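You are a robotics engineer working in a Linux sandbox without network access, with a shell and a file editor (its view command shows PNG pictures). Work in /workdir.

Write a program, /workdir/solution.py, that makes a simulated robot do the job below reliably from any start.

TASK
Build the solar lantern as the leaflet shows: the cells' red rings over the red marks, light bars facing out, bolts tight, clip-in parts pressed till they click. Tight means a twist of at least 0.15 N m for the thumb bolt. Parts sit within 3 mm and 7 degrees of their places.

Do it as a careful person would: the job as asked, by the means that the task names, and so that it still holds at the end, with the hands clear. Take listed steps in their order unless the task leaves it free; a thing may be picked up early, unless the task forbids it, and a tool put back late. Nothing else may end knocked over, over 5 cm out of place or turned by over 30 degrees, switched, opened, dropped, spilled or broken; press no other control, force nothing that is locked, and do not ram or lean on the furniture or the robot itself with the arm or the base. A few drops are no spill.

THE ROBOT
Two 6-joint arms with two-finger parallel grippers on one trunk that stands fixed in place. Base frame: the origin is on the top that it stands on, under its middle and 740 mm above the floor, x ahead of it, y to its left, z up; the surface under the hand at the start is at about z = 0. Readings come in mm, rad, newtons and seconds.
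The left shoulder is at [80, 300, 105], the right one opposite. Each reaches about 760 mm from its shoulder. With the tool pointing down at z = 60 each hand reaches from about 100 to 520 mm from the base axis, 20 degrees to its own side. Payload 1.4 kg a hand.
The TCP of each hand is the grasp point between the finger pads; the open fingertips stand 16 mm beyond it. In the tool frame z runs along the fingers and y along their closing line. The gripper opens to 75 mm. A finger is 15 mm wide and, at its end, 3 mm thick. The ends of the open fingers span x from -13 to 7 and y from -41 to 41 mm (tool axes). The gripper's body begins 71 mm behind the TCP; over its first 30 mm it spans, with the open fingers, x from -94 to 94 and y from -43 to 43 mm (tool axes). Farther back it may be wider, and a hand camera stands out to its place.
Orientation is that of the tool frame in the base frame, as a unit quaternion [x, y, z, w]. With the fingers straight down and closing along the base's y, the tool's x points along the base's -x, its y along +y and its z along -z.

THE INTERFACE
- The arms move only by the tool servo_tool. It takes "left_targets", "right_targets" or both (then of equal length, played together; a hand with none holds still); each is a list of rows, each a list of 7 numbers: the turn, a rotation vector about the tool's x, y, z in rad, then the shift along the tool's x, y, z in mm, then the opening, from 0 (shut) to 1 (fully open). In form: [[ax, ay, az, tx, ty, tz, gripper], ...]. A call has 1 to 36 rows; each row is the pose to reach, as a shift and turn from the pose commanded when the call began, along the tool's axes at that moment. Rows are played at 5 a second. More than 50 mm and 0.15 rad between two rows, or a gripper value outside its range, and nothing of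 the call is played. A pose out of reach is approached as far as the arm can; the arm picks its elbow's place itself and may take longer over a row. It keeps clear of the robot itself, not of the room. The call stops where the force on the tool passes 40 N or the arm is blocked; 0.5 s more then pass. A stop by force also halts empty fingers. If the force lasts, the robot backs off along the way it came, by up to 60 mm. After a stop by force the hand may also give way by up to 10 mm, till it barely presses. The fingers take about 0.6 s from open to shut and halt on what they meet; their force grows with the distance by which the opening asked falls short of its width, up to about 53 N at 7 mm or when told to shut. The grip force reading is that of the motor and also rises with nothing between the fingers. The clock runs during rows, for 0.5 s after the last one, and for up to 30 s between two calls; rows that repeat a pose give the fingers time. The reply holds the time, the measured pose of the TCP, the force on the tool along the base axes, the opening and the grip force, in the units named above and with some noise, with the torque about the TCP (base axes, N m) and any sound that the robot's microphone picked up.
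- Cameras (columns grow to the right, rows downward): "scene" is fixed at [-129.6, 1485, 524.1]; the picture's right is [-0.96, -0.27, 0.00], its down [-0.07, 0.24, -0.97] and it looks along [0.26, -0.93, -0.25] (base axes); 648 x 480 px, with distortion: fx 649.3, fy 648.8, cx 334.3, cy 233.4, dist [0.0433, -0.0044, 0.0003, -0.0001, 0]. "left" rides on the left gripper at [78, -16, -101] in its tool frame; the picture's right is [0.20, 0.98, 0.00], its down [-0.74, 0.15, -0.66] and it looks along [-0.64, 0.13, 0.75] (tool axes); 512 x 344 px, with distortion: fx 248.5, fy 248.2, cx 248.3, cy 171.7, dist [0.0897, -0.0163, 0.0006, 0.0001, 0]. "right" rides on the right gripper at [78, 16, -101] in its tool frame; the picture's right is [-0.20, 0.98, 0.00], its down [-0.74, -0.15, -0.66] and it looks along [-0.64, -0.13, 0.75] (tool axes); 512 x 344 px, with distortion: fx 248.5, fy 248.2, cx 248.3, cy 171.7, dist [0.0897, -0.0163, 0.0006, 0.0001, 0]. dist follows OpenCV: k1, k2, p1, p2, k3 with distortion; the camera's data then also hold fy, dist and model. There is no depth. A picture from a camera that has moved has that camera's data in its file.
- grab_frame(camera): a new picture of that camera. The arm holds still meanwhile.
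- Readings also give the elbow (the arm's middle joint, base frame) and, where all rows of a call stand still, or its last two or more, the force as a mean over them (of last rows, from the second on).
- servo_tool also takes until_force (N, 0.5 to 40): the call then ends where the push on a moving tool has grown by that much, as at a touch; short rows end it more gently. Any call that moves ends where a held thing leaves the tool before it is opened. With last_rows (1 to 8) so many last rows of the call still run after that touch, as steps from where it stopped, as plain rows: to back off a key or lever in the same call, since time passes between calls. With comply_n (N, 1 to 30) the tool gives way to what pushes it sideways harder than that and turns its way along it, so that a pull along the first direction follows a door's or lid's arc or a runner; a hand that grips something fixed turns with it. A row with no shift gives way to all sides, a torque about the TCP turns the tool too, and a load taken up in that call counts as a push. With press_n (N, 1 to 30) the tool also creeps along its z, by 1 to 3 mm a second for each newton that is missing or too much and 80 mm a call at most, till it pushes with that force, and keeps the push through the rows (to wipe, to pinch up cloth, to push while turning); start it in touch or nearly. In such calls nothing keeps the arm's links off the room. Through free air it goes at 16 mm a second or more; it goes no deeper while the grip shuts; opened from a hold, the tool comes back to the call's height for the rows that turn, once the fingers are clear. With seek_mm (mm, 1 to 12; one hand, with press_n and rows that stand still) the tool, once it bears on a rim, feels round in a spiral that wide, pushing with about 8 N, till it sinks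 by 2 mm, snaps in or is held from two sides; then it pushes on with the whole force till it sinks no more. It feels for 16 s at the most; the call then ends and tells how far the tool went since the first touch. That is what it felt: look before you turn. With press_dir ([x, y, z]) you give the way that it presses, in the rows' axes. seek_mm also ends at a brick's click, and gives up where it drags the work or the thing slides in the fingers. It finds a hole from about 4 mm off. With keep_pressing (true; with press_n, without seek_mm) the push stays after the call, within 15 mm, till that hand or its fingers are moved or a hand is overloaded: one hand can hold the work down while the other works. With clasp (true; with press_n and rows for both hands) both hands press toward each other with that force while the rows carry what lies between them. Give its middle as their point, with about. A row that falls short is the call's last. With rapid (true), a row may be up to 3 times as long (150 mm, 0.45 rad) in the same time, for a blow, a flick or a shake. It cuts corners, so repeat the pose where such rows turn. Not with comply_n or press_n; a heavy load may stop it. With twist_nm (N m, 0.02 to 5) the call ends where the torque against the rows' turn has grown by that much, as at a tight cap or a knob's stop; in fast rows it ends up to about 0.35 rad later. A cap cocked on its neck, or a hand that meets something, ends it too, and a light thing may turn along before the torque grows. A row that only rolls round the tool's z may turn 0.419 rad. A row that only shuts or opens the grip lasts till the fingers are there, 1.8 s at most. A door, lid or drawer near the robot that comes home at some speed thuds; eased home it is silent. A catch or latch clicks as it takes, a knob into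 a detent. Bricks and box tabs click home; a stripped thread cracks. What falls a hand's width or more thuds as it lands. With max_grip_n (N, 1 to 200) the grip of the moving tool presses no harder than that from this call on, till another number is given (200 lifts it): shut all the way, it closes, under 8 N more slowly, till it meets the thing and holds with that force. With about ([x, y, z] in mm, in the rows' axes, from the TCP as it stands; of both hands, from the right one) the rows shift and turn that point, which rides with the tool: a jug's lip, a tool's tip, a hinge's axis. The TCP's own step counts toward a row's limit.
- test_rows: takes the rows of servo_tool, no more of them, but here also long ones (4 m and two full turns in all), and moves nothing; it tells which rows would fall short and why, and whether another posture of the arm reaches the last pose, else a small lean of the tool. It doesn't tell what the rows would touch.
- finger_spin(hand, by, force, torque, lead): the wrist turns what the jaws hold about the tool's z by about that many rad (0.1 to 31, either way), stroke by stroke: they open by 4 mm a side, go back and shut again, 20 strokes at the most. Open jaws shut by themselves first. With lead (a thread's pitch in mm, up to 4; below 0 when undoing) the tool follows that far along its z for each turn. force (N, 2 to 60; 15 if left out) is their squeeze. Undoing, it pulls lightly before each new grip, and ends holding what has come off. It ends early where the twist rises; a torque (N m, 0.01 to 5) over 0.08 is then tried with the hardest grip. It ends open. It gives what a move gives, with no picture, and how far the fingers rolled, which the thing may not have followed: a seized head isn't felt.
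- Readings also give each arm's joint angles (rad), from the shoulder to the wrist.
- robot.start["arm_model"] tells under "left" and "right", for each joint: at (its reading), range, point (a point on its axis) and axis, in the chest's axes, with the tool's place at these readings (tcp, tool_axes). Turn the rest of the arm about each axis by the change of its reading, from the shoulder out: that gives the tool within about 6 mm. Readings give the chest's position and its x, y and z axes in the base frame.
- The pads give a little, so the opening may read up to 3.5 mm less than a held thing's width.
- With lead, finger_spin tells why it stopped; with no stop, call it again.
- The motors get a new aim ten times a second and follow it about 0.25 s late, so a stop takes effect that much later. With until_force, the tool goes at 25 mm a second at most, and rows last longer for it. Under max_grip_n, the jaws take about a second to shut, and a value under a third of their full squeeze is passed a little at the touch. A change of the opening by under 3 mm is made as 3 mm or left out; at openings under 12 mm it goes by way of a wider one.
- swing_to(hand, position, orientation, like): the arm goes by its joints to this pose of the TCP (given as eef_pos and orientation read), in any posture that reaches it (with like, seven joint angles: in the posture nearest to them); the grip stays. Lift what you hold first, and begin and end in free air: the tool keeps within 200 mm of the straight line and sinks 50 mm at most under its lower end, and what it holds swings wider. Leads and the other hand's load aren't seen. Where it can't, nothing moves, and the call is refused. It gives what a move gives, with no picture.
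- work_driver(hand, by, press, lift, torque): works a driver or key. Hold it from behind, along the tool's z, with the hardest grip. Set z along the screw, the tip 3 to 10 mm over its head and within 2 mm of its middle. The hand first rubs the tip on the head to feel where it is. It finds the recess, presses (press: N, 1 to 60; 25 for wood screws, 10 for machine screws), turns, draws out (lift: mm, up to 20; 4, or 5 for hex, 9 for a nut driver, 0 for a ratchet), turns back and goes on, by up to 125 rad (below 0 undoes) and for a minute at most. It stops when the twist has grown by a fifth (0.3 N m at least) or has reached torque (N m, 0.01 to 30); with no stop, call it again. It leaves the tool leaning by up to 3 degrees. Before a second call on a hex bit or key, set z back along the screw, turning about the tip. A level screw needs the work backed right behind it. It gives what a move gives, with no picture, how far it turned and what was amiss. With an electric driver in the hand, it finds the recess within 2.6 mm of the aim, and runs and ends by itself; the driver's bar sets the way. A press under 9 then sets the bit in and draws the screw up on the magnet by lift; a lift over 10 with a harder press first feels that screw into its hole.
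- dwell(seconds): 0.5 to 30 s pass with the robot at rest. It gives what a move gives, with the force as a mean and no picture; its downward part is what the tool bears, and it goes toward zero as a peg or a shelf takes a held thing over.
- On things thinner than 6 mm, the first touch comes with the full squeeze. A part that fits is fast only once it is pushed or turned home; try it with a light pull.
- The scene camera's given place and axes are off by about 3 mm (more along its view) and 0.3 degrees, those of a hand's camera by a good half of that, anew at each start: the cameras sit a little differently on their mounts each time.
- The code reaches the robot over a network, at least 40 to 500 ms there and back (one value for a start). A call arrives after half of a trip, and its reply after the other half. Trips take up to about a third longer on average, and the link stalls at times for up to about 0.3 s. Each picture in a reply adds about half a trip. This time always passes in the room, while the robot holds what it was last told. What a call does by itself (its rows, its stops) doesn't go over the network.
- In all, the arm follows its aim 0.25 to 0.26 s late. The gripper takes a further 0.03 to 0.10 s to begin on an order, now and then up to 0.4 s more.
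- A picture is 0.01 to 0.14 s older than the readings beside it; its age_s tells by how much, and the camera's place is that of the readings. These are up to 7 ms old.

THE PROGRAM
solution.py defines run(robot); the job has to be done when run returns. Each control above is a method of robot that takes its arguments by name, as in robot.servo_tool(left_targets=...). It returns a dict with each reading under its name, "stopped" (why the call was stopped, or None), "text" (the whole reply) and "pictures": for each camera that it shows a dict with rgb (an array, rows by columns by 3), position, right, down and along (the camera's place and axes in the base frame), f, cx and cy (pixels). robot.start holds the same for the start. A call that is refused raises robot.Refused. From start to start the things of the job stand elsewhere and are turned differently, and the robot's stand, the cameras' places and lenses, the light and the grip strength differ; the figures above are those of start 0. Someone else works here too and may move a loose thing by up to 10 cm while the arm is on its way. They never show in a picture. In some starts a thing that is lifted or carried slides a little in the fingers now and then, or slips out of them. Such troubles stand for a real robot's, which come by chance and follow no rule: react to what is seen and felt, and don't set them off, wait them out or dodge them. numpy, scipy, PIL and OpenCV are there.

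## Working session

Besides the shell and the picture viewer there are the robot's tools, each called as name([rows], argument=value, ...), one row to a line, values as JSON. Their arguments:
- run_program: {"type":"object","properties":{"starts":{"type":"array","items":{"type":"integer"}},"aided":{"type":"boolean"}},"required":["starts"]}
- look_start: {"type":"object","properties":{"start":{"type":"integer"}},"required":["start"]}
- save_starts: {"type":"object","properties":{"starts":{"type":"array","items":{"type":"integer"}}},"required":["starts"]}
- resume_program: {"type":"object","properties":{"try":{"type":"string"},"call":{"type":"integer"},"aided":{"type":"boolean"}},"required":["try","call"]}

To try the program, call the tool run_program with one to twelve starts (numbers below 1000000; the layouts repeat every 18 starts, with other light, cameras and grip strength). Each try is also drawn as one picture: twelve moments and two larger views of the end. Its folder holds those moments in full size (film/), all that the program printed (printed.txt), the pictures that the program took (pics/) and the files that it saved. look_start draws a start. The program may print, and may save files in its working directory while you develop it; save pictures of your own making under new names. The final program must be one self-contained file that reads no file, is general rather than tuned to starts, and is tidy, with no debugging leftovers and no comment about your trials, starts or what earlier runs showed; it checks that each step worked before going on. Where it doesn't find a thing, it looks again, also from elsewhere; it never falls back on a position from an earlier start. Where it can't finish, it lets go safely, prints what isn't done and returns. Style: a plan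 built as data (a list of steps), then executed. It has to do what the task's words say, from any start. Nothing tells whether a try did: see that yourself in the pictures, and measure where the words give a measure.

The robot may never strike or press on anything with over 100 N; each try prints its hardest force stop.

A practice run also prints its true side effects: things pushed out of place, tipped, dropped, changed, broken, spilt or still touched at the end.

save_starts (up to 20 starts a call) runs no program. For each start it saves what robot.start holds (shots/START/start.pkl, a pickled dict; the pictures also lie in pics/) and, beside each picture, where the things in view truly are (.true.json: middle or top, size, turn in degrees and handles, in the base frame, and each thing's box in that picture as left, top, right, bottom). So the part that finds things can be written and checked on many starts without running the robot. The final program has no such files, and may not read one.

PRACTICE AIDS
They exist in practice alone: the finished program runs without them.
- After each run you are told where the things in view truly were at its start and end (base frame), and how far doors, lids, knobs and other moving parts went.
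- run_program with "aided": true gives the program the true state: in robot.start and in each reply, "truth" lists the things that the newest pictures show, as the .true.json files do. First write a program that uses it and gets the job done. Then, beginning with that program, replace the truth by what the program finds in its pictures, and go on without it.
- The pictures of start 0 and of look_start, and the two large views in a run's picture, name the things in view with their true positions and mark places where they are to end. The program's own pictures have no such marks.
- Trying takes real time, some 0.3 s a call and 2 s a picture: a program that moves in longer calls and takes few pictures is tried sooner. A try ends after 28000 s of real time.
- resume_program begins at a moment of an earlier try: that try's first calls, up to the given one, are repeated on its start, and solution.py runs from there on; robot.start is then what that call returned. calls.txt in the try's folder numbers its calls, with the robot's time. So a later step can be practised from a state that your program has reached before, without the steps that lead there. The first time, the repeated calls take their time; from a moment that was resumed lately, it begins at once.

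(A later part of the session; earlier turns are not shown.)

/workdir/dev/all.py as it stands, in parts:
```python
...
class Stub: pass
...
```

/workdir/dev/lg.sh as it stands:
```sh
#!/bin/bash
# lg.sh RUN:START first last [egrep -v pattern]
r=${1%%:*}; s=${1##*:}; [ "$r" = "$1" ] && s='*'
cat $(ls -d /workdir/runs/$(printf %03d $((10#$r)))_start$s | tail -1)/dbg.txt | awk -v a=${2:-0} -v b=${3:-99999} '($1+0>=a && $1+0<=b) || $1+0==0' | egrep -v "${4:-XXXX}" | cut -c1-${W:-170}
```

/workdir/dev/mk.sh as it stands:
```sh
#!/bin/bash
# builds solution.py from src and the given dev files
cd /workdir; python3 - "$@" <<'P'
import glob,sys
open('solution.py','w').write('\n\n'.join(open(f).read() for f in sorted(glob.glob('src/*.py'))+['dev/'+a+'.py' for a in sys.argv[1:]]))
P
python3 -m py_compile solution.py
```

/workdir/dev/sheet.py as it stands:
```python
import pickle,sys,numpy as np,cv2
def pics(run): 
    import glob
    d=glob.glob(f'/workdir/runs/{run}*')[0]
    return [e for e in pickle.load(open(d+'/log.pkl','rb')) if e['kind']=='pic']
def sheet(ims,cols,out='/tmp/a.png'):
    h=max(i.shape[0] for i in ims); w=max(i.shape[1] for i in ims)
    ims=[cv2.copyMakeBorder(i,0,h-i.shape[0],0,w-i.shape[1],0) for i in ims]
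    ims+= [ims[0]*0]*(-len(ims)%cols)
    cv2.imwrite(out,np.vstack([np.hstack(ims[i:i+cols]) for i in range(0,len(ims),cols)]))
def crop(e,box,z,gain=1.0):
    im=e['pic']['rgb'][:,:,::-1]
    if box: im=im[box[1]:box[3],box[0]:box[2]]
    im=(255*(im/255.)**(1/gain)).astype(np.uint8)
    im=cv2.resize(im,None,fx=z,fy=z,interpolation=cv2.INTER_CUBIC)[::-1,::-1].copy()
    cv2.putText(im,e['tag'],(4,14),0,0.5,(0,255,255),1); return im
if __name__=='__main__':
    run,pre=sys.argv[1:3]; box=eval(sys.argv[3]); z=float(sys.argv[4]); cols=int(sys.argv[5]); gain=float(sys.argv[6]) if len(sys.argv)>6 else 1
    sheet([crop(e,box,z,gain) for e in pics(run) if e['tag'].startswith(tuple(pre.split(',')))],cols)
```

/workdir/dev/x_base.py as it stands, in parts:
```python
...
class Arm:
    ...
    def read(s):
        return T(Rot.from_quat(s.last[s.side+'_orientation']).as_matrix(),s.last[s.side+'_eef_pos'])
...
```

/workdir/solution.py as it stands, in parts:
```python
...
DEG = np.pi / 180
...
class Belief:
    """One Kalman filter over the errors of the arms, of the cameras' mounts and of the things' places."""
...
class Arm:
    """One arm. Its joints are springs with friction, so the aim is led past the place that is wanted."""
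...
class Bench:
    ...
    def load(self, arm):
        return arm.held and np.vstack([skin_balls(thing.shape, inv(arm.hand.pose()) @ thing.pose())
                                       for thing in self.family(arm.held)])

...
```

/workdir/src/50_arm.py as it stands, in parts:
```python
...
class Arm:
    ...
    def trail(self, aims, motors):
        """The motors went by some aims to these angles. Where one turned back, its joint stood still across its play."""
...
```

```bash
cd /workdir && cat src/70_bench.py && cat src/85_build.py
```

```text
# ---------------------------------------------------------------- looking about and getting about

SURVEY = {  # swivel, radius and roll of each hand for the first look at the bench
    'left': [(45, 230, -50), (15, 290, 0), (30, 290, 50), (15, 230, 50), (-30, 170, -50), (-60, 230, 50), (-45, 290, 100)],
    'right': [(-30, 170, -50), (0, 230, -100), (15, 170, -50), (45, 290, -100), (15, 290, 0), (30, 230, 50), (-15, 170, 100)],
}
LOOSE_KINDS = ('deck', 'foot', 'roof', 'tray', 'pillar rack', 'bar rack', 'handle', 'disc', 'globe', 'core', 'stopper', 'knob')
IN_SEAT, ASKEW = spread_of(0.5, 0.5, 0.4, 0.7, 0.7, 1), spread_of(2, 2, 2, 3, 3, 3)
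HALF_TURN = rot_z(180)


class Trouble(Exception):
    """The job cannot go on."""


class Bench:
    """The robot with all that it knows of the bench."""

    def __init__(self, robot):
        self.robot, self.belief, self.clutter = robot, Belief(), Clutter()
        self.sounds = []  # a clip snaps as it takes, and pops as it lets go
        left, right = self.arms = [Arm(robot, self.belief, self.sounds, side) for side in SURVEY]
        left.other, right.other = right, left
        self.things = [Thing(self.belief, kind) for kind in LOOSE_KINDS]
        for holder in [self.one(kind) for kind in SEATS]:
            for kind, seat in SEATS[holder.kind]:
                self.things.append(Thing(self.belief, kind))
                self.things[-1].put(holder, seat, IN_SEAT)
                self.things[-1].homes = [(holder, seat)]
        for kind, seat in SPARE_SEATS.items():
            self.one(kind).homes = [(self.one('tray'), seat)]
        self.eyes = Eyes(self.belief, self.things)
        self.hazards, self.marks = [], []

    def one(self, kind):
        return next(thing for thing in self.things if thing.kind == kind)

    def family(self, thing):
        """A thing and all that it carries."""
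        return [thing] + [each for other in self.things if other.parent is thing for each in self.family(other)]

    def lose(self, thing):
        for each in self.family(thing):
            each.known = False
        thing.lose()

    def room(self, *without):
        room = Room(self.clutter, [(thing.shape, thing.pose()) for thing in self.things
                                   if thing.known and thing not in without])
        room.hazards = self.hazards
        return room

    def load(self, arm):
        return arm.held and np.vstack([skin_balls(thing.shape, inv(arm.hand.pose()) @ thing.pose())
                                       for thing in self.family(arm.held)])

    @staticmethod
    def rest_posture(arm, swivel=25):
        return posture(arm, -swivel * arm.sign, 210, 200, 20, 0)

    def go(self, arm, joints, opening, thorough):
        """Takes an arm to some joint readings round all that is known. None tells that there is no way."""
        room = self.room(*self.family(arm.held) if arm.held else ())
        route = Router(room, arm, joints, arm.width if arm.held else max(opening, arm.opening), self.load(arm)).find(thorough)
        if route is None:
            return None
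        if arm.adrift:
            arm.anchor()
        return arm.follow(arm.joint_line(route), opening) and norm((arm.joints - joints) * SWEEP) < 15

    def park(self, arm, swivel=25):
        rest = self.rest_posture(arm, swivel)
        return norm(arm.joints - rest) > 0.1 and self.go(arm, rest, arm.opening, True) is not None

    def travel(self, arm, joints, opening=None, thorough=True):
        """Like go, but a free hand that is in the way makes room. Tells whether the arm got there."""
        opening = arm.opening if opening is None else opening
        for count in range(3):
            arrived = self.go(arm, joints, opening, thorough and count > 0)
            if arrived:
                return True
            made_room = not arm.other.held and self.park(arm.other, 60 if count else 25)
            if arrived is None and not made_room and (count or not thorough):
                break
        return False

    def snap(self, arm):
        reply = self.robot.grab_frame(camera=arm.side)
        for each in self.arms:
            each.settle()
        return View(arm, reply['pictures'][arm.side])

    def view_of(self, arm, points, **wishes):
        """Takes a free hand's camera to where it sees some points. Gives the picture, or None."""
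        for count, joints in enumerate(itertools.islice(viewpoints(self.room(), arm, points, **wishes), 6)):
            if self.travel(arm, joints, 0, thorough=count == 3):
                return self.snap(arm)
        return None

    def nearest_view(self, points, **wishes):
        """Like view_of, with the nearest free hand that can do it. Gives a list of one picture or none."""
        for arm in sorted(self.arms, key=lambda arm: norm(arm.base[:3, 3] - points.mean(0))):
            view = not arm.held and self.view_of(arm, points, **wishes)
            if view:
                return [view]
        return []

    def look_over(self):
        """Pictures of the whole bench, before anything is known of it."""
        views = []
        for arm in self.arms:
            arm.anchor()
            arm.follow(arm.joint_line([arm.joints, posture(arm, arm.sign * arm.joints[0] / DEG, 240, 200, 15, 0)]), 0)
        for arm in self.arms:
            for swivel, radius, roll in SURVEY[arm.side]:
                arm.follow(arm.joint_line([arm.joints, posture(arm, swivel, radius, 200, 15, roll)]))
                views.append(self.snap(arm))
            arm.follow(arm.joint_line([arm.joints, self.rest_posture(arm)]))
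        return views

    def survey(self):
        views = self.look_over()
        for arm in self.arms:
            self.eyes.gauge(arm, np.mean([view.picture.rgb for view in views if view.arm is arm], 0), 0, (16, 12, 8, 5, 3))
            self.eyes.gauge(arm, self.robot.start['pictures'][arm.side]['rgb'], self.robot.start[arm.side + '_gripper_width'],
                            (8, 6, 4, 3))
        for kind in LOOSE_KINDS:
            self.find(views, self.one(kind), anyhow=False)
        for view in views:
            self.clutter.note(view, self.things)
        for thing in self.things:
            if thing.known:
                self.examine(thing, views)

    def looks_of(self, thing):
        """A lantern shows its topmost plate, and a holder that has been half emptied shows its own grey."""
        family = self.family(thing)
        plates = [each for each in family[1:] if each.looks.paint == 'green']
        if plates:
            spot = apply(inv(thing.pose()) @ plates[-1].pose(), plates[-1].looks.spot)
            return thing.looks._replace(paint='green', spot=spot, area=5000)
        if len(family) <= len(SEATS.get(thing.kind, ())):
            return thing.looks._replace(paint='grey', spot=thing.shape.high * EZ, area=3.5 * thing.shape.high[:2].prod())
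        return thing.looks

    def find(self, views, thing, anyhow):
        """Looks in some pictures for a thing with all that it carries, lying as usual or anyhow."""
        for holder, seat in thing.homes:
            if holder.known:
                before = self.belief.save()
                thing.put(holder, seat, IN_SEAT)
                thing.known = True
                scores = [self.eyes.observe(view, thing, shaken=ASKEW) or 0 for view in self.eyes.best_views(views, thing, 3)]
                if scores and np.mean(scores) > 0.5:
                    return True
                self.belief.restore(before)
        family, own = self.family(thing), (thing.shape, thing.looks)
        thing.looks = self.looks_of(thing)
        thing.shape = Shape(*[solid.moved(inv(thing.pose()) @ each.pose()) for each in family for solid in each.shape.solids],
                            bevel=thing.shape.bevel)
        for each in family:
            each.known = False
        found = self.eyes.find(views, thing, thing.looks.rests[:None if anyhow else 1], anyhow and len(family) == 1)
        thing.shape, thing.looks = own
        for each in family:
            each.known = found
        return found

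    def search_views(self, near):
        """Pictures of one patch of the bench after another, wherever a lost thing is then the likeliest to be."""
        spots = np.array(list(itertools.product(*[range(low, high, 30) for low, high in BENCH_AREA.T], [22.0])))
        ranges = cdist(spots, [arm.base[:3, 3] for arm in self.arms]).min(1)
        odds = 0.02 * (ranges > 65) * np.exp(-(ranges / 480) ** 4)
        if near is None:
            odds *= np.where(self.clutter.is_bare(spots), 0.2, 1)
        else:
            odds += 1 / (1 + (norm(spots[:, :2] - near[:2]) / 80) ** 2) ** 2
        apart, eyes = cdist(spots, spots), []
        for count in range(24):
            patch = np.flatnonzero(apart[np.argmax(np.exp(-(apart / 90) ** 2) @ odds)] < 125)
            points = spots[self.eyes.dice.choice(patch, 24, p=odds[patch] / odds[patch].sum())]
            odds[patch] *= 0.7
            for view in self.nearest_view(points, span=min(230 + 25 * count, 290), pitch=58, unlike=eyes[-2:]):
                eyes.append(view.camera()[:3, 3])
                odds[view.shows(spots, self.room().scene, 20) & (norm(spots - eyes[-1]) < 430)] *= 0.25
                yield view

    def locate(self, thing):
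        """Looks for a thing from one place after another, and keeps off the places where it may stand."""
        if thing.last_seen is not None:
            height = max((each.pose()[2, 3] - thing.pose()[2, 3] + each.shape.high[2]) for each in self.family(thing))
            self.hazards = [(Shape(rod('dark', 200 + 2 * thing.shape.reach, 0, height)), shift(*thing.last_seen[:2]))]
        views = []
        for view in self.search_views(thing.last_seen):
            views.append(view)
            if not self.find(views[-3:], thing, anyhow=True):
                continue
            points = apply(thing.pose(), spread_over(thing.shape.skin, 30))
            views += self.nearest_view(points, span=210, pitch=48, unlike=[view.camera()[:3, 3]])
            if self.find(views[-3:], thing, anyhow=True):
                for each in self.family(thing):
                    self.clutter.excuse(each)
                self.examine(thing, views)
                break
        self.hazards = []
        return thing.known

    def examine(self, thing, views):
        """Reads the details of a thing. The stopper shows how it lies only from near and from its end."""
        if thing.kind == 'stopper' and not thing.parent:
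            views = views + self.nearest_view(apply(thing.pose(), thing.shape.skin), span=160, facing=thing.pose()[:3, 1])
        if views:
            self.read_details(views, thing)

    def read_details(self, views, thing):
        """Settles which way round a thing lies, and where the foot has its red marks. Tells whether it was mistaken."""
        if thing.kind == 'stopper' and not thing.parent:
            return self.eyes.reconsider(views, thing, [rot_y(roll) for roll in (90, 180, 270)])
        if thing.kind == 'deck':
            thing.lead += sum(self.eyes.port_lead(view, thing) for view in self.eyes.best_views(views, thing, 3))
        if thing.kind in ('cell', 'bar'):
            turned, lead = self.eyes.prefer(views, thing, [(thing.shape, UPRIGHT), (thing.shape, HALF_TURN)])
            thing.lead += -lead if turned else lead
        if thing.lead < -0.02:
            thing.turn_about(HALF_TURN)
            thing.lead *= -1
            return True
        if thing.kind == 'foot' and len(self.family(thing)) == 1:
            self.marks = []
            for y in CELL_YS:
                places = [(CELL_X + way * MARK_OFFSET, y) for way in (1, -1)]
                self.marks.append(places[self.eyes.prefer(views, thing, [(foot_shape([xy]), UPRIGHT) for xy in places])[0]])
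            thing.shape = foot_shape(self.marks)
        return False
# ---------------------------------------------------------------- the build

CORE_PLAY = spread_of(0.08, 0.08, 0, 0.15, 0.15, 0.8)
TALL_KINDS = ('bar', 'pillar', 'bolt', 'handle')  # they cannot be left standing on the bench


class Builder(Hands):
    def __init__(self, robot):
        super().__init__(robot)
        self.foot = self.one('foot')
        self.placed = {'foot': (self.foot, UPRIGHT)}
        self.setbacks, self.begun = Counter(), {}

    def lose(self, thing):
        super().lose(thing)
        self.placed = {name: entry for name, entry in self.placed.items() if entry[0] is not thing or thing is self.foot}

    def seat_of(self, step):
        """A cell is turned so that its ring comes over the mark in its pocket."""
        turned = step.kind == 'cell' and any(x < CELL_X and y == step.seat[1, 3] for x, y in self.marks)
        return step.seat @ HALF_TURN if turned else step.seat

    def goal(self, step):
        host, seat = self.placed[step.host]
        return host.pose() @ inv(seat) @ self.seat_of(step)

    def anchors(self, step):
        names = dict.fromkeys(['foot', 'deck', 'roof', step.host])
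        return [self.placed[name][0] for name in names if name in self.placed and self.placed[name][0].kind != 'bolt']

    def see_lantern(self, view, step):
        """Follows the lantern by the parts of it that matter for a step."""
        self.foot.loosen(level_doubt(self.foot.pose(), 0.6, 0.02, 0.02, 0.5))
        anchors = self.anchors(step)
        if anchors[-1].kind == 'core':
            anchors[-1].loosen(CORE_PLAY)
        before = view.scene(self.foot, [thing for thing in self.things if self.root_of(thing) is not self.foot])[1:]
        plain = any(view.shows(apply(thing.pose(), thing.shape.skin), before).mean() > 0.6 for thing in anchors)
        for shaken in (0, 1):
            self.foot.loosen(shaken * level_doubt(self.foot.pose(), 6, 0.02, 0.02, 5))
            scores = [score for thing in anchors for score in [self.eyes.observe(view, thing, 0.42)] if score is not None]
            if not plain or max(scores, default=1) > 0.42:
                return
        self.lose(self.foot)
        raise Setback('the lantern is not where it was')

    def rate_sites(self, steps):
        """Poses for the foot, with the costs of doing the steps there."""
        lantern = self.family(self.foot)
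        places = [(x, y) for x in range(150, 431, 28) for y in range(-180, 331, 34)]
        sites, costs = free_spots(self.room(*lantern), self.foot.shape, UPRIGHT, places, range(0, 360, 20))
        keep = np.argsort(costs + norm(sites[:, :2, 3] - (230, 0)) / 40)[:360]
        sites, costs = np.r_[[self.foot.pose()], sites[keep]], np.r_[0, costs[keep]]
        spans = cdist(sites[:, :2, 3], [arm.base[:2, 3] for arm in self.arms])
        costs += (np.maximum(200 - spans, 0) / 4 + np.maximum(spans - 520, 0) / 12).sum(1)
        scene = [(thing.shape, inv(self.foot.pose()) @ thing.pose()) for thing in lantern]
        gone = list(lantern)
        for step in (step for step in steps if isinstance(step, Step)):
            part = next((thing for thing in self.things if thing.kind == step.kind and thing not in gone), None)
            gone.append(part)
            if part.known and step.kind not in ('knob', 'core', 'globe', 'disc', 'pillar'):
                grasps, least = some_grasps(step.kind), np.inf
                pick = Pick(self.room(*gone), step.kind, part.pose(), self.lift_of(part))
                for arm in self.arms:
                    picks = end_costs(pick, arm, grasps)
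                    if step.kind in ('stopper', 'handle'):
                        rest = lying(part.shape, LAYS.get(step.kind, part.looks.rests)[0])
                        picks = np.minimum(picks, REGRASP + table_grasps(arm, step.kind, grasps, rest))
                    if step.kind != 'stopper':
                        picks = np.minimum(picks, HANDOVER)
                    least = np.minimum(least, spot_costs(arm, step.kind, grasps, grasps.cost + picks, sites, self.seat_of(step),
                                                         scene, step.entry + 12, min(step.drop, 16)))
                costs = costs + np.minimum(least, 40)
            scene = scene + [(part.shape, step.seat)]
        return sites, costs

    def set_down(self, part, goal):
        """Moves a part to another place on the bench."""
        place = Place(self.room(*self.family(part)), part.kind, [goal], 22, 0)
        move = plan_move(self.arms, grasps_of(part.kind), self.pick_of(part), place)
        if not move:
            return False
        self.take(part, move)
        self.lay_down(move)
        return True

    def lay_down(self, move):
        arm, part = move.arm, move.arm.held
        goal = move.place.tool @ inv(move.hold)
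        goal = goal @ nearest_twin(part.kind, goal, move.place.tool @ part.local)
        if not self.travel(arm, arm.joints_for(raised(goal @ inv(part.local), 22))):
            raise Setback(f'no way to lay the {part.kind} down')
        self.see_held(self.snap(arm), part)
        arm.slide_to(raised(goal @ inv(part.local), 4), 6)
        arm.slide_to(raised(goal @ inv(part.local), -1.5), 2, free=False)
        part.lay(settled(part.shape, part.pose()), 2, 3)
        part.tried = []
        self.let_go(arm, move.place.opening, move.back)
        self.see_lying(self.snap(arm), part)

    def put_aside(self, arm):
        """Lays what a hand holds on a free spot of the bench, in a way that its grip allows."""
        part, room = arm.held, self.room(*self.family(arm.held))
        ways = [*LAYS.get(part.kind, ()), *part.looks.rests, UPRIGHT]
        for (clear, drop), way in itertools.product(((18, 0), (10, 6), (6, 24)), ways + [way @ HALF_TURN for way in ways]):
            lay = lying(part.shape, way)
            frames, costs = free_spots(room, part.shape, lay, SPARE_PLACES, range(0, 360, 30), clear)
            rows = np.argsort(costs + norm(frames[:, :2, 3] - arm.base[:2, 3] - (260, 0)) / 150)
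            for batch in np.array_split(frames[rows[:240]], 4) if len(rows) > 4 else ():
                move = self.plan_held(arm, Place(room, part.kind, batch @ lay, 22 + drop, drop))
                if move:
                    self.lay_down(move)
                    return self.examine(part, [])
        raise Trouble(f'there is no place to put the {part.kind} down')

    def free_hands(self):
        for arm in self.arms:
            if arm.held:
                self.put_aside(arm)

    def stand_foot(self, steps):
        self.free_hands()
        if self.shove(self.foot):
            raise Setback('the foot had to be pushed')
        sites, costs = self.rate_sites(steps)
        costs[0] -= 4
        for row in np.argsort(costs)[:12]:
            if row == 0 or self.set_down(self.foot, sites[row]):
                return

    def relay(self, part, step, direct):
        """Lays a part down elsewhere or on another face, so that a hand can take it the way that its step needs.

        If that cannot be done directly, the part is first laid where more grasps are possible."""
        grasps = some_grasps(part.kind)
        pick, place = self.pick_of(part), self.place_of(step, part)
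        picks, places = (np.array([grasps.cost + end_costs(end, arm, grasps) for arm in self.arms]) for end in (pick, place))
        lays = [lying(part.shape, way) for way in LAYS.get(part.kind, part.looks.rests[:1])]
        if direct:
            return any(self.set_down(part, goal) for goal in self.waystations(part, grasps, lays, picks, places, place))
        onward = np.full(len(grasps.cost), np.inf)
        for lay in lays:
            last = table_grasps(self.arms[0], part.kind, grasps, settled(part.shape, lay)) + places.min(0)
            onward = np.minimum(onward, table_grasps(self.arms[0], part.kind, grasps, lay) + last.min())
        now = settled(part.shape, pose(part.pose()[:3, :3]))
        onward[np.isfinite(picks).any(0)] = np.inf
        return any(self.set_down(part, goal) for goal in self.waystations(part, grasps, [now], picks, [grasps.cost + onward] * 2))

    def waystations(self, part, grasps, lays, picks, places, place=None):
        """Poses on the bench that suit both the grasps that bring a part and those that take it on, the best first."""
        room, options = self.room(part), []
        for number, lay in enumerate(lays):
            frames, costs = free_spots(room, part.shape, lay, SPARE_PLACES, range(0, 360, 30), 18)
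            rows = np.argsort(costs + norm(frames[:, :2, 3] - part.middle()[:2]) / 300)[:360]
            frames, costs = frames[rows], costs[rows] + number ** 2
            for end, way in ((picks, lay), (places, settled(part.shape, lay))):
                costs += np.min([spot_costs(arm, part.kind, grasps, own, frames, way, [], 22)
                                 for arm, own in zip(self.arms, end)], 0)
            options += [(cost, frame @ lay) for cost, frame in zip(costs, frames) if np.isfinite(cost)]
        for _, goal in sorted(options, key=lambda option: option[0])[:40]:
            pick = Pick(room, part.kind, settled(part.shape, goal), 22)
            onward = grasps._replace(cost=np.min(places, 0))
            if plan_move(self.arms, onward, pick, place):
                yield goal

    def shove(self, part):
        """Pushes or rakes a part that no hand can take to where one can. Tells whether it did."""
        room, grasps = self.room(part), some_grasps(part.kind)
        if part.parent or plan_move(self.arms, grasps, self.pick_of(part), None):
            return False
        for start, stroke, goal in shoves(part, self.eyes.dice):
            if room.gaps(skin_balls(part.shape, raised(goal, 1))[None], floor=False) < 8:
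                continue
            cost, arm, first, last = min((plan_shove(self.room(), room, arm, start + EZ, stroke) for arm in self.arms),
                                         key=lambda plan: plan[0])
            if (cost < 8 and plan_move(self.arms, grasps, Pick(room, part.kind, goal, 22), None, 12)
                    and self.travel(arm, arm.joints_for(raised(first, 14)), 0)):
                arm.slide_to(raised(first, 6), 3)
                arm.slide_to(raised(last, 6), 5, free=False)
                arm.slide_to(raised(shift(*-4 * unit(stroke)) @ arm.hand.pose(), 30), 8)
                part.local = goal
                self.lose(part)
                return True
        return False

    def place_of(self, step, part):
        return Place(self.room(part), step.kind, [self.goal(step)], step.entry + 12, step.drop)

    def plan_step(self, step):
        """The best part for a step and the way to bring it; a part that has left its holder comes first."""
        parts = [part for part in self.things if part.kind == step.kind and not part.built]
        if not any(part.known for part in parts) and not any(self.locate(self.root_of(part)) for part in parts):
            raise Trouble(f'the {step.kind} is not to be found')
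        parts = [part for part in parts if part.known]
        parts = [part for part in parts if self.root_of(part).kind not in SEATS] or parts
        best = parts[0], None
        for part in parts:
            limit = best[1].cost - 0.5 if best[1] else np.inf
            move = plan_move(self.arms, grasps_of(step.kind), self.pick_of(part), self.place_of(step, part), limit)
            best = (part, move) if move else best
        return best

    def plan_giving(self, part, step):
        """A way to take a part so that it comes to its place by being handed over once, or else twice."""
        pick, place = self.pick_of(part), self.place_of(step, part)
        gives, takes = ({arm: grasps_for(end, arm, part.kind) for arm in self.arms} for end in (pick, place))
        for twice, arm in itertools.product((False, True), self.arms):
            onward = giving_grasps(arm.other, part.kind, takes[arm]) if twice else takes[arm.other]
            for row, _ in meetings(self.room(part), arm, part.kind, gives[arm], onward)[:3]:
                move = plan_move([arm], Grasps(*[column[[row]] for column in gives[arm]]), pick, None)
                if move:
                    return move
        return None

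    def pass_on(self, arm, step):
        """Gets a held part into a grip that suits its step, by handing it over once or twice. Gives the move, or None."""
        part, place = arm.held, self.place_of(step, arm.held)
        move = self.hand_over(arm, grasps_for(place, arm.other, part.kind), place)
        if not move:
            takes = grasps_for(place, arm, part.kind)
            move = self.hand_over(arm, giving_grasps(arm.other, part.kind, takes)) and self.hand_over(arm.other, takes, place)
        return move

    def fetch(self, step):
        """Gets a part for a step into a hand, in a grip that suits the step. Gives the move."""
        for arm in self.arms:
            if arm.held and arm.held.kind == step.kind:
                arm.chances -= 1
                move = arm.chances >= 0 and self.plan_held(arm, self.place_of(step, arm.held))
                move = move or (step.kind in TALL_KINDS and self.pass_on(arm, step))
                if move:
                    return move
                break
        in_vain = False
        for _ in range(7):
            self.free_hands()
            part, move = self.plan_step(step)
            if move:
                self.take(part, move)
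                return move
            if self.relay(part, step, direct=True) or (in_vain and self.relay(part, step, direct=False)):
                continue
            move = self.plan_giving(part, step)
            if move:
                self.take(part, move)
                move = self.pass_on(move.arm, step)
                if move:
                    return move
                in_vain = True
            elif part.tried:
                part.tried = []
            elif not (self.relay(part, step, direct=False) or self.shove(part)):
                break
        raise Trouble(f'no hand can bring the {step.kind} to its place')

    def do(self, step):
        if isinstance(step, Tighten):
            Screwing(self, step).run()
        elif step.name in self.begun and self.begun[step.name].came_home():
            self.begun.pop(step.name).finish()
        else:
            self.begun[step.name] = Fitting(self, step, self.fetch(step))
            self.begun[step.name].run()

    def mend(self, plan):
        """While fewer clips hold than have been fitted, presses their parts once more, the last first."""
        clips = [step for step in plan if isinstance(step, Step) and step.clip and step.name in self.placed]
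        for step in clips[::-1]:
            if self.sounds.count('snap') - self.sounds.count('pop') < len(clips):
                part = self.placed[step.name][0]
                self.poke(apply(part.pose(), part.shape.high * EZ), step.press + 4)

    def recover(self):
        """Looks for whatever has been lost."""
        for thing in self.things:
            if not thing.known and thing.parent is None and not thing.sought:
                self.locate(thing)
                thing.sought = True
        if not self.foot.known and not self.locate(self.foot):
            raise Trouble('the foot is not to be found')

    def attempt(self, name, action, *arguments):
        """Tells whether an action went through without a setback."""
        if self.setbacks[name] > 8:
            raise Trouble(f'{name} failed time after time')
        try:
            self.recover()
            action(*arguments)
        except Setback as setback:
            print(f'{name}: {setback}; trying again', flush=True)
            self.setbacks[name] += 1
            return False
        return True

    def undone(self, plan):
        return [step for step in plan if step.name not in self.placed]

    def build(self, plan):
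        self.survey()
        while not self.attempt('standing the foot', self.stand_foot, plan):
            pass
        while steps := self.undone(plan):
            heard = len(self.sounds)
            self.attempt(steps[0].name, self.do, steps[0])
            if 'pop' in self.sounds[heard:]:
                self.attempt('pressing the clips', self.mend, plan)

    def stand_back(self):
        """Lays down what the hands still hold, and takes them clear."""
        for arm in self.arms:
            with contextlib.suppress(Setback, Trouble):
                if arm.held:
                    self.put_aside(arm)
        for arm in 2 * self.arms:
            with contextlib.suppress(Setback):
                self.park(arm)
```

```bash
cd /workdir && cat > /tmp/t.py <<'EOF'
exec(open('/workdir/dev/all.py').read())
R=Stub(); R.start=pickle.load(open(sorted(glob.glob('/workdir/shots/*/start.pkl'))[0],'rb')); B=Belief(); a=Arm(R,B,[],'left')
q=a.motors.copy(); e=np.eye(6)[0]*DEG
for aims,end in (([5,10],9.75),([10,9.9],9.75),([9.2],9.45),([8],8.25),([12,20,19],19.25),([],19.25),([19.6],19.35)):
    a.trail([q+e*x for x in aims],q+e*end); print(aims,end,((a.joints-q)/DEG).round(3))
EOF
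python3 /tmp/t.py; dev/mk.sh dbg x_run; python3 -c "import ast;ast.parse(open('solution.py').read())"
```

```text
[5, 10] 9.75 [9.61 0.   0.   0.   0.   0.  ]
[10, 9.9] 9.75 [9.61 0.   0.   0.   0.   0.  ]
[9.2] 9.45 [9.59 0.   0.   0.   0.   0.  ]
[8] 8.25 [8.39 0.   0.   0.   0.   0.  ]
[12, 20, 19] 19.25 [19.39  0.    0.    0.    0.    0.  ]
[] 19.25 [19.39  0.    0.    0.    0.    0.  ]
[19.6] 19.35 [19.39  0.    0.    0.    0.    0.  ]
```

run_program(starts=[51,52,63,67,54,57,58,65], aided=true)

```text
start 51: the program ran to its end; ended at 1350 s after 743 calls; force stops 0; side effects: none; picture: runs/036_start51/film.png
truly, at the start (base frame, mm): lantern foot middle [366.0, 94.0, 10.0], turned -130.0 degrees; dimmer board middle [182.0, 273.0, 37.0], turned -100.0 degrees; lantern deck middle [418.0, 275.0, 20.0], turned -91.0 degrees; lamp core middle [466.0, 91.0, 19.0], turned 10.0 degrees; light bar middle [320.0, -43.0, 29.0], turned -77.0 degrees; light bar middle [329.0, -84.0, 29.0], turned -77.0 degrees; light bar middle [339.0, -125.0, 29.0], turned -77.0 degrees; light bar middle [348.0, -166.0, 29.0], turned -77.0 degrees; lantern globe middle [245.0, -67.0, 37.0], turned -6.0 degrees; lantern pillar middle [476.0, -52.0, 54.0], turned -101.0 degrees; lantern pillar middle [467.0, -99.0, 54.0], turned -101.0 degrees; lantern roof middle [501.0, 274.0, 8.0], turned -92.0 degrees; lantern cell middle [182.0, 350.0, 16.0], turned -100.0 degrees; lantern cell middle [217.0, 344.0, 16.0], turned 80.0 degrees; dimmer knob middle [513.0, 89.0, 8.0], turned -18.0 degrees; port stopper middle [234.0, 446.0, 6.0], turned -38.0 degrees
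truly, at the end (base frame, mm): lantern foot middle [318.0, 88.0, 10.0], turned 121.0 degrees; lantern deck middle [318.0, 88.0, 35.0], turned 121.0 degrees; lamp core middle [317.0, 88.0, 59.0], turned -59.0 degrees; light bar middle [326.0, 94.0, 70.0], turned 121.0 degrees; light bar middle [307.0, 83.0, 70.0], turned -59.0 degrees; light bar middle [322.0, 79.0, 70.0], turned 31.0 degrees; lantern globe middle [317.0, 89.0, 72.0], turned -7.0 degrees; mirror disc middle [317.0, 89.0, 109.0], turned 24.0 degrees; lantern pillar middle [348.0, 37.0, 79.0], turned -56.0 degrees; lantern pillar middle [287.0, 140.0, 79.0], turned -105.0 degrees; lantern roof middle [318.0, 88.0, 126.0], turned 121.0 degrees; dimmer knob middle [298.0, 121.0, 44.0], turned -166.0 degrees; port stopper middle [337.0, 56.0, 37.0], turned 121.0 degrees; thumb bolt middle [349.0, 37.0, 81.0], turned 61.0 degrees; thumb bolt middle [287.0, 140.0, 81.0], turned -16.0 degrees; wide solar panel middle [318.0, 88.0, 133.0], turned 120.0 degrees
The lantern is built.

start 52: the program ran to its end; ended at 1497 s after 797 calls; force stops 0; side effects: none; picture: runs/036_start52/film.png
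truly, at the start (base frame, mm): lantern foot middle [175.0, -73.0, 10.0], turned -174.0 degrees; dimmer board middle [191.0, 209.0, 37.0], turned -105.0 degrees; lantern deck middle [415.0, 234.0, 20.0], turned -95.0 degrees; lamp core middle [273.0, -263.0, 19.0], turned -112.0 degrees; light bar middle [359.0, -146.0, 29.0], turned -102.0 degrees; light bar middle [351.0, -188.0, 29.0], turned -102.0 degrees; light bar middle [342.0, -229.0, 29.0], turned -102.0 degrees; light bar middle [334.0, -270.0, 29.0], turned -102.0 degrees; lantern globe middle [317.0, -59.0, 37.0], turned 169.0 degrees; mirror disc middle [599.0, -262.0, 9.0], turned 169.0 degrees; lantern pillar middle [484.0, -82.0, 54.0], turned -85.0 degrees; lantern pillar middle [488.0, -130.0, 54.0], turned -85.0 degrees; lantern roof middle [502.0, 172.0, 8.0], turned -92.0 degrees; lantern cell middle [198.0, 286.0, 16.0], turned -105.0 degrees; lantern cell middle [233.0, 276.0, 16.0], turned 75.0 degrees; dimmer knob middle [420.0, -283.0, 8.0], turned 27.0 degrees
truly, at the end (base frame, mm): lantern foot middle [238.0, 27.0, 10.0], turned 141.0 degrees; lantern deck middle [238.0, 27.0, 35.0], turned 141.0 degrees; lantern pillar middle [191.0, 65.0, 79.0], turned -54.0 degrees; lantern roof middle [238.0, 27.0, 126.0], turned -39.0 degrees; thumb bolt middle [285.0, -11.0, 81.0], turned 67.0 degrees; thumb bolt middle [192.0, 65.0, 81.0], turned 19.0 degrees; wide solar panel middle [238.0, 27.0, 133.0], turned 141.0 degrees; lantern handle middle [238.0, 27.0, 150.0], turned 141.0 degrees; green torch shell middle [358.0, -401.0, 11.0], turned -2.0 degrees; lantern parts holder middle [228.0, 224.0, 10.0], turned -105.0 degrees; torch cell middle [423.0, -497.0, 18.0], turned 90.0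 degrees; light bar holder middle [348.0, -206.0, 9.0], turned -104.0 degrees; narrow solar panel middle [469.0, -497.0, 24.0], turned -90.0 degrees; push button middle [421.0, -567.0, 19.0], turned -90.0 degrees; switch board middle [467.0, -567.0, 29.0], turned -90.0 degrees; torch parts holder middle [447.0, -572.0, 19.0], turned -90.0 degrees
light bar 1: the fingers did not get hold of the bar; trying again
globe: the globe is not where it was; trying again
The lantern is built.

start 63: the program ran to its end; ended at 1588 s after 809 calls; force stops 0; side effects: none; picture: runs/036_start63/film.png
truly, at the start (base frame, mm): lantern foot middle [365.0, 296.0, 10.0], turned 157.0 degrees; dimmer board middle [265.0, 494.0, 37.0], turned -90.0 degrees; lantern deck middle [416.0, 613.0, 20.0], turned -82.0 degrees; lamp core middle [173.0, 419.0, 19.0], turned -19.0 degrees; light bar middle [322.0, 132.0, 29.0], turned -64.0 degrees; light bar middle [340.0, 94.0, 29.0], turned -64.0 degrees; light bar middle [359.0, 56.0, 29.0], turned -64.0 degrees; light bar middle [378.0, 19.0, 29.0], turned -64.0 degrees; lantern globe middle [136.0, 41.0, 37.0], turned 23.0 degrees; mirror disc middle [222.0, 124.0, 9.0], turned 48.0 degrees; lantern pillar middle [458.0, 192.0, 54.0], turned -92.0 degrees; lantern pillar middle [456.0, 144.0, 54.0], turned -92.0 degrees; lantern roof middle [558.0, 497.0, 8.0], turned -70.0 degrees; lantern cell middle [251.0, 570.0, 16.0], turned -90.0 degrees; lantern cell middle [287.0, 570.0, 16.0], turned 90.0 degrees; dimmer knob middle [401.0, 441.0, 8.0], turned 94.0 degrees
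truly, at the end (base frame, mm): lantern foot middle [259.0, 222.0, 10.0], turned 160.0 degrees; lantern deck middle [259.0, 223.0, 35.0], turned 160.0 degrees; lamp core middle [259.0, 223.0, 59.0], turned -109.0 degrees; light bar middle [262.0, 233.0, 70.0], turned 161.0 degrees; light bar middle [249.0, 226.0, 70.0], turned -109.0 degrees; lantern globe middle [260.0, 222.0, 72.0], turned 80.0 degrees; mirror disc middle [260.0, 222.0, 109.0], turned 92.0 degrees; lantern pillar middle [316.0, 202.0, 79.0], turned -96.0 degrees; lantern pillar middle [203.0, 243.0, 79.0], turned 10.0 degrees; lantern roof middle [260.0, 222.0, 126.0], turned 160.0 degrees; dimmer knob middle [223.0, 235.0, 44.0], turned 8.0 degrees; port stopper middle [295.0, 210.0, 37.0], turned 160.0 degrees; thumb bolt middle [315.0, 202.0, 81.0], turned 24.0 degrees; thumb bolt middle [203.0, 243.0, 81.0], turned 103.0 degrees; wide solar panel middle [260.0, 222.0, 133.0], turned 160.0 degrees; lantern handle middle [260.0, 222.0, 150.0], turned 160.0 degrees
roof: the roof slipped out of the fingers; trying again
The lantern is built.

start 67: the program ran to its end; ended at 1590 s after 775 calls; force stops 0; side effects: none; picture: runs/036_start67/film.png
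truly, at the start (base frame, mm): lantern foot middle [275.0, 298.0, 10.0], turned -97.0 degrees; dimmer board middle [220.0, 474.0, 37.0], turned -91.0 degrees; lantern deck middle [376.0, 469.0, 20.0], turned -92.0 degrees; light bar middle [307.0, 113.0, 29.0], turned -88.0 degrees; light bar middle [308.0, 72.0, 29.0], turned -88.0 degrees; light bar middle [310.0, 30.0, 29.0], turned -88.0 degrees; light bar middle [311.0, -12.0, 29.0], turned -88.0 degrees; lantern globe middle [171.0, 207.0, 37.0], turned -83.0 degrees; mirror disc middle [130.0, -29.0, 9.0], turned -23.0 degrees; lantern pillar middle [429.0, 207.0, 54.0], turned -86.0 degrees; lantern pillar middle [432.0, 159.0, 54.0], turned -86.0 degrees; lantern roof middle [453.0, 442.0, 8.0], turned -92.0 degrees; lantern cell middle [207.0, 550.0, 16.0], turned -91.0 degrees; lantern cell middle [243.0, 550.0, 16.0], turned 89.0 degrees; dimmer knob middle [174.0, 357.0, 8.0], turned 76.0 degrees; port stopper middle [247.0, 184.0, 6.0], turned -180.0 degrees
truly, at the end (base frame, mm): lantern foot middle [293.0, 227.0, 10.0], turned 140.0 degrees; lantern deck middle [293.0, 226.0, 35.0], turned 140.0 degrees; lamp core middle [293.0, 226.0, 59.0], turned -40.0 degrees; light bar middle [299.0, 235.0, 70.0], turned 140.0 degrees; light bar middle [284.0, 233.0, 70.0], turned -130.0 degrees; lantern globe middle [293.0, 226.0, 72.0], turned -130.0 degrees; mirror disc middle [293.0, 227.0, 109.0], turned -24.0 degrees; lantern pillar middle [339.0, 188.0, 79.0], turned -115.0 degrees; lantern pillar middle [246.0, 264.0, 79.0], turned -40.0 degrees; lantern roof middle [293.0, 226.0, 126.0], turned 140.0 degrees; dimmer knob middle [263.0, 251.0, 44.0], turned -32.0 degrees; port stopper middle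 [322.0, 202.0, 37.0], turned 140.0 degrees; thumb bolt middle [339.0, 188.0, 81.0], turned -42.0 degrees; thumb bolt middle [247.0, 265.0, 81.0], turned 50.0 degrees; wide solar panel middle [293.0, 226.0, 133.0], turned 140.0 degrees; lantern handle middle [293.0, 226.0, 150.0], turned 141.0 degrees
mirror disc: the disc is not where it was; trying again
The lantern is built.

start 54: the program ran to its end; ended at 1681 s after 796 calls; force stops 0; side effects: none; picture: runs/036_start54/film.png
truly, at the start (base frame, mm): lantern foot middle [282.0, 14.0, 10.0], turned 174.0 degrees; lantern deck middle [415.0, 238.0, 20.0], turned -84.0 degrees; lamp core middle [410.0, 117.0, 19.0], turned -119.0 degrees; light bar middle [373.0, -101.0, 29.0], turned -95.0 degrees; light bar middle [369.0, -143.0, 29.0], turned -95.0 degrees; light bar middle [365.0, -185.0, 29.0], turned -95.0 degrees; light bar middle [361.0, -227.0, 29.0], turned -95.0 degrees; lantern globe middle [196.0, -213.0, 37.0], turned -172.0 degrees; mirror disc middle [206.0, -87.0, 9.0], turned -91.0 degrees; lantern pillar middle [452.0, -160.0, 54.0], turned -83.0 degrees; lantern pillar middle [459.0, -208.0, 54.0], turned -83.0 degrees; lantern roof middle [501.0, 213.0, 8.0], turned -92.0 degrees; lantern cell middle [235.0, 248.0, 16.0], turned -122.0 degrees; lantern cell middle [265.0, 229.0, 16.0], turned 58.0 degrees; dimmer knob middle [149.0, 37.0, 8.0], turned -57.0 degrees; port stopper middle [264.0, -134.0, 6.0], turned 24.0 degrees
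truly, at the end (base frame, mm): lantern foot middle [346.0, 28.0, 10.0], turned 161.0 degrees; lantern deck middle [346.0, 28.0, 35.0], turned 161.0 degrees; lamp core middle [346.0, 28.0, 59.0], turned -107.0 degrees; light bar middle [349.0, 39.0, 70.0], turned 163.0 degrees; light bar middle [336.0, 31.0, 70.0], turned -106.0 degrees; lantern globe middle [346.0, 28.0, 72.0], turned -119.0 degrees; mirror disc middle [346.0, 29.0, 109.0], turned -76.0 degrees; lantern pillar middle [403.0, 9.0, 79.0], turned -32.0 degrees; lantern pillar middle [289.0, 47.0, 79.0], turned -33.0 degrees; lantern roof middle [346.0, 28.0, 126.0], turned -19.0 degrees; dimmer knob middle [310.0, 40.0, 44.0], turned -40.0 degrees; port stopper middle [382.0, 16.0, 37.0], turned 161.0 degrees; thumb bolt middle [403.0, 9.0, 81.0], turned 73.0 degrees; thumb bolt middle [290.0, 47.0, 81.0], turned 101.0 degrees; wide solar panel middle [346.0, 28.0, 133.0], turned 161.0 degrees; lantern handle middle [346.0, 28.0, 150.0], turned 161.0 degrees
The lantern is built.

start 57: the program ran to its end; ended at 1672 s after 758 calls; force stops 0; side effects: none; picture: runs/036_start57/film.png
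truly, at the start (base frame, mm): lantern foot middle [328.0, -99.0, 10.0], turned -167.0 degrees; dimmer board middle [257.0, 109.0, 37.0], turned -92.0 degrees; lantern deck middle [412.0, 170.0, 20.0], turned -88.0 degrees; lamp core middle [190.0, -77.0, 19.0], turned -72.0 degrees; light bar middle [336.0, -197.0, 29.0], turned -97.0 degrees; light bar middle [332.0, -239.0, 29.0], turned -97.0 degrees; light bar middle [327.0, -281.0, 29.0], turned -97.0 degrees; light bar middle [322.0, -322.0, 29.0], turned -97.0 degrees; lantern globe middle [333.0, -410.0, 37.0], turned 34.0 degrees; mirror disc middle [456.0, -4.0, 9.0], turned -53.0 degrees; lantern pillar middle [482.0, -216.0, 54.0], turned -95.0 degrees; lantern pillar middle [477.0, -264.0, 54.0], turned -95.0 degrees; lantern roof middle [505.0, 133.0, 8.0], turned -89.0 degrees; lantern cell middle [246.0, 185.0, 16.0], turned -92.0 degrees; lantern cell middle [282.0, 184.0, 16.0], turned 88.0 degrees; dimmer knob middle [189.0, 5.0, 8.0], turned 141.0 degrees
truly, at the end (base frame, mm): lantern foot middle [288.0, -47.0, 10.0], turned -40.0 degrees; lantern deck middle [288.0, -47.0, 35.0], turned -40.0 degrees; lamp core middle [289.0, -47.0, 59.0], turned -40.0 degrees; light bar middle [297.0, -53.0, 70.0], turned 50.0 degrees; light bar middle [282.0, -55.0, 70.0], turned -40.0 degrees; lantern globe middle [288.0, -47.0, 72.0], turned 106.0 degrees; mirror disc middle [288.0, -47.0, 109.0], turned -54.0 degrees; lantern pillar middle [242.0, -8.0, 79.0], turned -53.0 degrees; lantern pillar middle [334.0, -85.0, 79.0], turned 75.0 degrees; lantern roof middle [288.0, -47.0, 126.0], turned -40.0 degrees; dimmer knob middle [317.0, -71.0, 44.0], turned 6.0 degrees; port stopper middle [259.0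, -22.0, 37.0], turned 139.0 degrees; thumb bolt middle [242.0, -8.0, 81.0], turned 49.0 degrees; wide solar panel middle [288.0, -47.0, 133.0], turned -40.0 degrees; lantern handle middle [288.0, -47.0, 150.0], turned -40.0 degrees; light bar holder middle [329.0, -260.0, 9.0], turned -97.0 degrees
The lantern is built.

start 58: the program ran to its end; ended at 1504 s after 775 calls; force stops 0; side effects: none; picture: runs/036_start58/film.png
truly, at the start (base frame, mm): lantern foot middle [308.0, -71.0, 10.0], turned -28.0 degrees; dimmer board middle [217.0, 139.0, 37.0], turned -122.0 degrees; lantern deck middle [428.0, 118.0, 20.0], turned -92.0 degrees; lamp core middle [217.0, -223.0, 19.0], turned 69.0 degrees; light bar middle [370.0, -186.0, 29.0], turned -90.0 degrees; light bar middle [369.0, -228.0, 29.0], turned -90.0 degrees; light bar middle [369.0, -270.0, 29.0], turned -90.0 degrees; light bar middle [369.0, -312.0, 29.0], turned -90.0 degrees; lantern globe middle [97.0, -119.0, 37.0], turned -162.0 degrees; mirror disc middle [177.0, -85.0, 9.0], turned -56.0 degrees; lantern pillar middle [478.0, -142.0, 54.0], turned -90.0 degrees; lantern pillar middle [477.0, -190.0, 54.0], turned -90.0 degrees; lantern roof middle [509.0, 105.0, 8.0], turned -90.0 degrees; lantern cell middle [246.0, 211.0, 16.0], turned -122.0 degrees; lantern cell middle [276.0, 192.0, 16.0], turned 58.0 degrees; dimmer knob middle [453.0, -350.0, 8.0], turned 58.0 degrees
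truly, at the end (base frame, mm): lantern foot middle [309.0, -70.0, 10.0], turned -26.0 degrees; lantern deck middle [309.0, -71.0, 35.0], turned -26.0 degrees; lamp core middle [310.0, -71.0, 59.0], turned 154.0 degrees; light bar middle [305.0, -80.0, 70.0], turned -26.0 degrees; light bar middle [319.0, -76.0, 70.0], turned 64.0 degrees; light bar middle [314.0, -61.0, 70.0], turned 154.0 degrees; light bar middle [300.0, -66.0, 70.0], turned -116.0 degrees; lantern globe middle [309.0, -71.0, 72.0], turned -118.0 degrees; mirror disc middle [310.0, -70.0, 109.0], turned 128.0 degrees; lantern pillar middle [255.0, -45.0, 79.0], turned -56.0 degrees; lantern pillar middle [364.0, -97.0, 79.0], turned -176.0 degrees; lantern roof middle [309.0, -70.0, 126.0], turned -26.0 degrees; dimmer knob middle [343.0, -87.0, 44.0], turned -115.0 degrees; port stopper middle [275.0, -54.0, 37.0], turned 155.0 degrees; thumb bolt middle [255.0, -44.0, 81.0], turned 16.0 degrees; thumb bolt middle [363.0, -97.0, 81.0], turned 47.0 degrees
deck: the deck is not where it was; trying again
The lantern is built.

start 65: the program ran to its end; ended at 1508 s after 759 calls; force stops 0; side effects: none; picture: runs/036_start65/film.png
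truly, at the start (base frame, mm): lantern foot middle [290.0, 21.0, 10.0], turned 1.0 degrees; dimmer board middle [265.0, 206.0, 37.0], turned -87.0 degrees; lantern deck middle [422.0, 198.0, 20.0], turned -90.0 degrees; lamp core middle [415.0, 85.0, 19.0], turned -52.0 degrees; light bar middle [337.0, -159.0, 29.0], turned -90.0 degrees; light bar middle [336.0, -201.0, 29.0], turned -90.0 degrees; light bar middle [336.0, -243.0, 29.0], turned -90.0 degrees; light bar middle [336.0, -285.0, 29.0], turned -90.0 degrees; lantern globe middle [106.0, -71.0, 37.0], turned 133.0 degrees; mirror disc middle [186.0, -317.0, 9.0], turned -113.0 degrees; lantern pillar middle [447.0, -80.0, 54.0], turned -84.0 degrees; lantern pillar middle [452.0, -128.0, 54.0], turned -84.0 degrees; lantern roof middle [507.0, 214.0, 8.0], turned -92.0 degrees; lantern cell middle [247.0, 281.0, 16.0], turned -87.0 degrees; lantern cell middle [283.0, 283.0, 16.0], turned 93.0 degrees; dimmer knob middle [382.0, -55.0, 8.0], turned -15.0 degrees
truly, at the end (base frame, mm): lantern foot middle [289.0, 22.0, 10.0], turned 0.0 degrees; lantern deck middle [290.0, 22.0, 35.0], turned 1.0 degrees; lamp core middle [290.0, 22.0, 59.0], turned -89.0 degrees; light bar middle [289.0, 33.0, 70.0], turned -180.0 degrees; light bar middle [279.0, 22.0, 70.0], turned -89.0 degrees; lantern globe middle [289.0, 22.0, 72.0], turned -45.0 degrees; mirror disc middle [290.0, 22.0, 109.0], turned -121.0 degrees; lantern pillar middle [229.0, 22.0, 79.0], turned -60.0 degrees; lantern pillar middle [349.0, 23.0, 79.0], turned 75.0 degrees; lantern roof middle [290.0, 22.0, 126.0], turned 1.0 degrees; dimmer knob middle [327.0, 23.0, 44.0], turned 2.0 degrees; port stopper middle [252.0, 22.0, 37.0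], turned -179.0 degrees; thumb bolt middle [229.0, 22.0, 81.0], turned -1.0 degrees; thumb bolt middle [349.0, 23.0, 81.0], turned 42.0 degrees; wide solar panel middle [290.0, 22.0, 133.0], turned 0.0 degrees; lantern handle middle [290.0, 22.0, 150.0], turned -180.0 degrees
The lantern is built.
```

```bash
cd /workdir && cp -r src bak/src_036 && python3 dev/check.py 036; cat dev/pecks.py; grep -n "SETBACK\|TROUBLE\|CRASH\|REFUSED" runs/036_*/dbg.txt | cut -c1-200
```

```text
036_start51 clicks ok {} []
036_start52 clicks ok {} []
036_start54 clicks ok {} []
036_start57 clicks ok {} []
036_start58 clicks ok {} []
036_start63 clicks ok {} []
036_start65 clicks ok {} []
036_start67 clicks ok {} []
import glob,re,sys,collections,numpy as np
D=collections.defaultdict(list); N=collections.defaultdict(list)
for f in sorted(sum([glob.glob(f'/workdir/runs/{p}_*/dbg.txt') for p in sys.argv[1].split(',')],[])):
    kind=None; seq=[]
    for l in list(open(f))+['0 STATE before end t=']:
        m=re.search(r'STATE before (.*) t=',l)
        if m:
            if seq: D[kind].append(seq)
            kind=re.sub(r' \d|first |second ','',m[1]); seq=[]
        m=re.search(r'peck .*-> \[(.*)\] lowest',l)
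        if m: seq.append(float(m[1].split()[2]))
for k,v in D.items():
    print(k,len(v),'pecks',collections.Counter(min(len(s),8) for s in v).most_common())
    if k in sys.argv[2:]:
        for s in v:
            if len(s)>1: print('    ',s)
runs/036_start52/dbg.txt:178:330 SETBACK the fingers did not get hold of the bar
runs/036_start52/dbg.txt:244:443 SETBACK the globe is not where it was
runs/036_start58/dbg.txt:66:123 SETBACK the deck is not where it was
runs/036_start63/dbg.txt:314:562 SETBACK the roof slipped out of the fingers
runs/036_start67/dbg.txt:248:450 SETBACK the disc is not where it was
```

```bash
cd /workdir && python3 dev/pecks.py 036; echo; python3 dev/pecks.py 030,035; W=200 dev/lg.sh 36:52 320 345; grep -h "misfit" runs/036_*/dbg.txt | wc -l;  grep -h "poke" runs/036_*/dbg.txt | wc -l
```

```text
cell 16 pecks [(1, 16)]
dimmer board 8 pecks [(1, 6), (3, 1), (5, 1)]
deck 8 pecks [(1, 5), (4, 2), (3, 1)]
port stopper 8 pecks [(2, 5), (3, 3)]
dimmer knob 8 pecks [(2, 7), (4, 1)]
lamp core 8 pecks [(1, 8)]
light bar 32 pecks [(1, 27), (2, 3), (6, 1), (3, 1)]
globe 8 pecks [(1, 8)]
mirror disc 8 pecks [(1, 8)]
pillar 16 pecks [(1, 15), (3, 1)]
roof 8 pecks [(1, 7), (2, 1)]
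thumb bolt 16 pecks [(1, 9), (2, 3), (4, 3), (8, 1)]
solar panel 8 pecks [(1, 8)]
handle 8 pecks [(1, 8)]

cell 32 pecks [(1, 28), (2, 4)]
dimmer board 16 pecks [(1, 12), (2, 3), (8, 1)]
deck 16 pecks [(1, 12), (2, 3), (4, 1)]
port stopper 19 pecks [(2, 10), (8, 5), (3, 2), (5, 1), (4, 1)]
dimmer knob 15 pecks [(2, 11), (3, 2), (4, 2)]
lamp core 15 pecks [(1, 15)]
light bar 60 pecks [(1, 49), (2, 4), (3, 4), (4, 2), (5, 1)]
globe 15 pecks [(1, 14), (2, 1)]
mirror disc 14 pecks [(1, 14)]
pillar 28 pecks [(1, 19), (4, 4), (2, 3), (5, 1), (3, 1)]
roof 14 pecks [(1, 12), (2, 1), (4, 1)]
thumb bolt 29 pecks [(1, 14), (4, 9), (8, 2), (2, 1), (6, 1), (3, 1), (7, 1)]
solar panel 15 pecks [(1, 15)]
handle 13 pecks [(2, 3), (3, 3), (1, 3), (4, 2), (8, 1), (7, 1)]
320 see l bar rack 0.80 [-0.8 -1.1 -0.4 -0. -0.  0.1]; bar 0.77
330 see l bar rack 0.77 [-2.9 2.6 0.4 0.1 -0.1 -1.7]; bar 0.80
330 SETBACK the fingers did not get hold of the bar
330 STATE before light bar 1 t=1034 cpu=213 mb=399
330 take bar left c5.3 w12 | lean 48 x0 o30 c1.1 | lean 48 x0 o24 c1.8 true [354.0, -185.0, 29.0] yaw -103.0 tilt 0 (belief [345.9 -191.  29. ] -104) on foot [-223.4  93.2  29. ]
332 see l bar rack 0.81 [-0.8 0.1 -0.9 0.1 0.2 0.3]; bar 0.82
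341 see l bar 0.75 [-0.3 0.8 0.9 2.1 0.6 0.1]
341 held w 10.8 true [354.0, -186.0, 66.0] yaw -104.0 tilt 1 (belief [345.9 -191.1  65.7] -104) on foot [-224.  93.9  66. ]
345 see l deck 0.82 [0.2 0.3 1.4 0.2 0.2 0.4]; core 0.88; bar 0.75
344 see r foot 0.77; deck 0.89; core 0.90; bar 0.66 [0.5 -1.5 0.2 -4.1 -0.4 -0.1]
122
10
```

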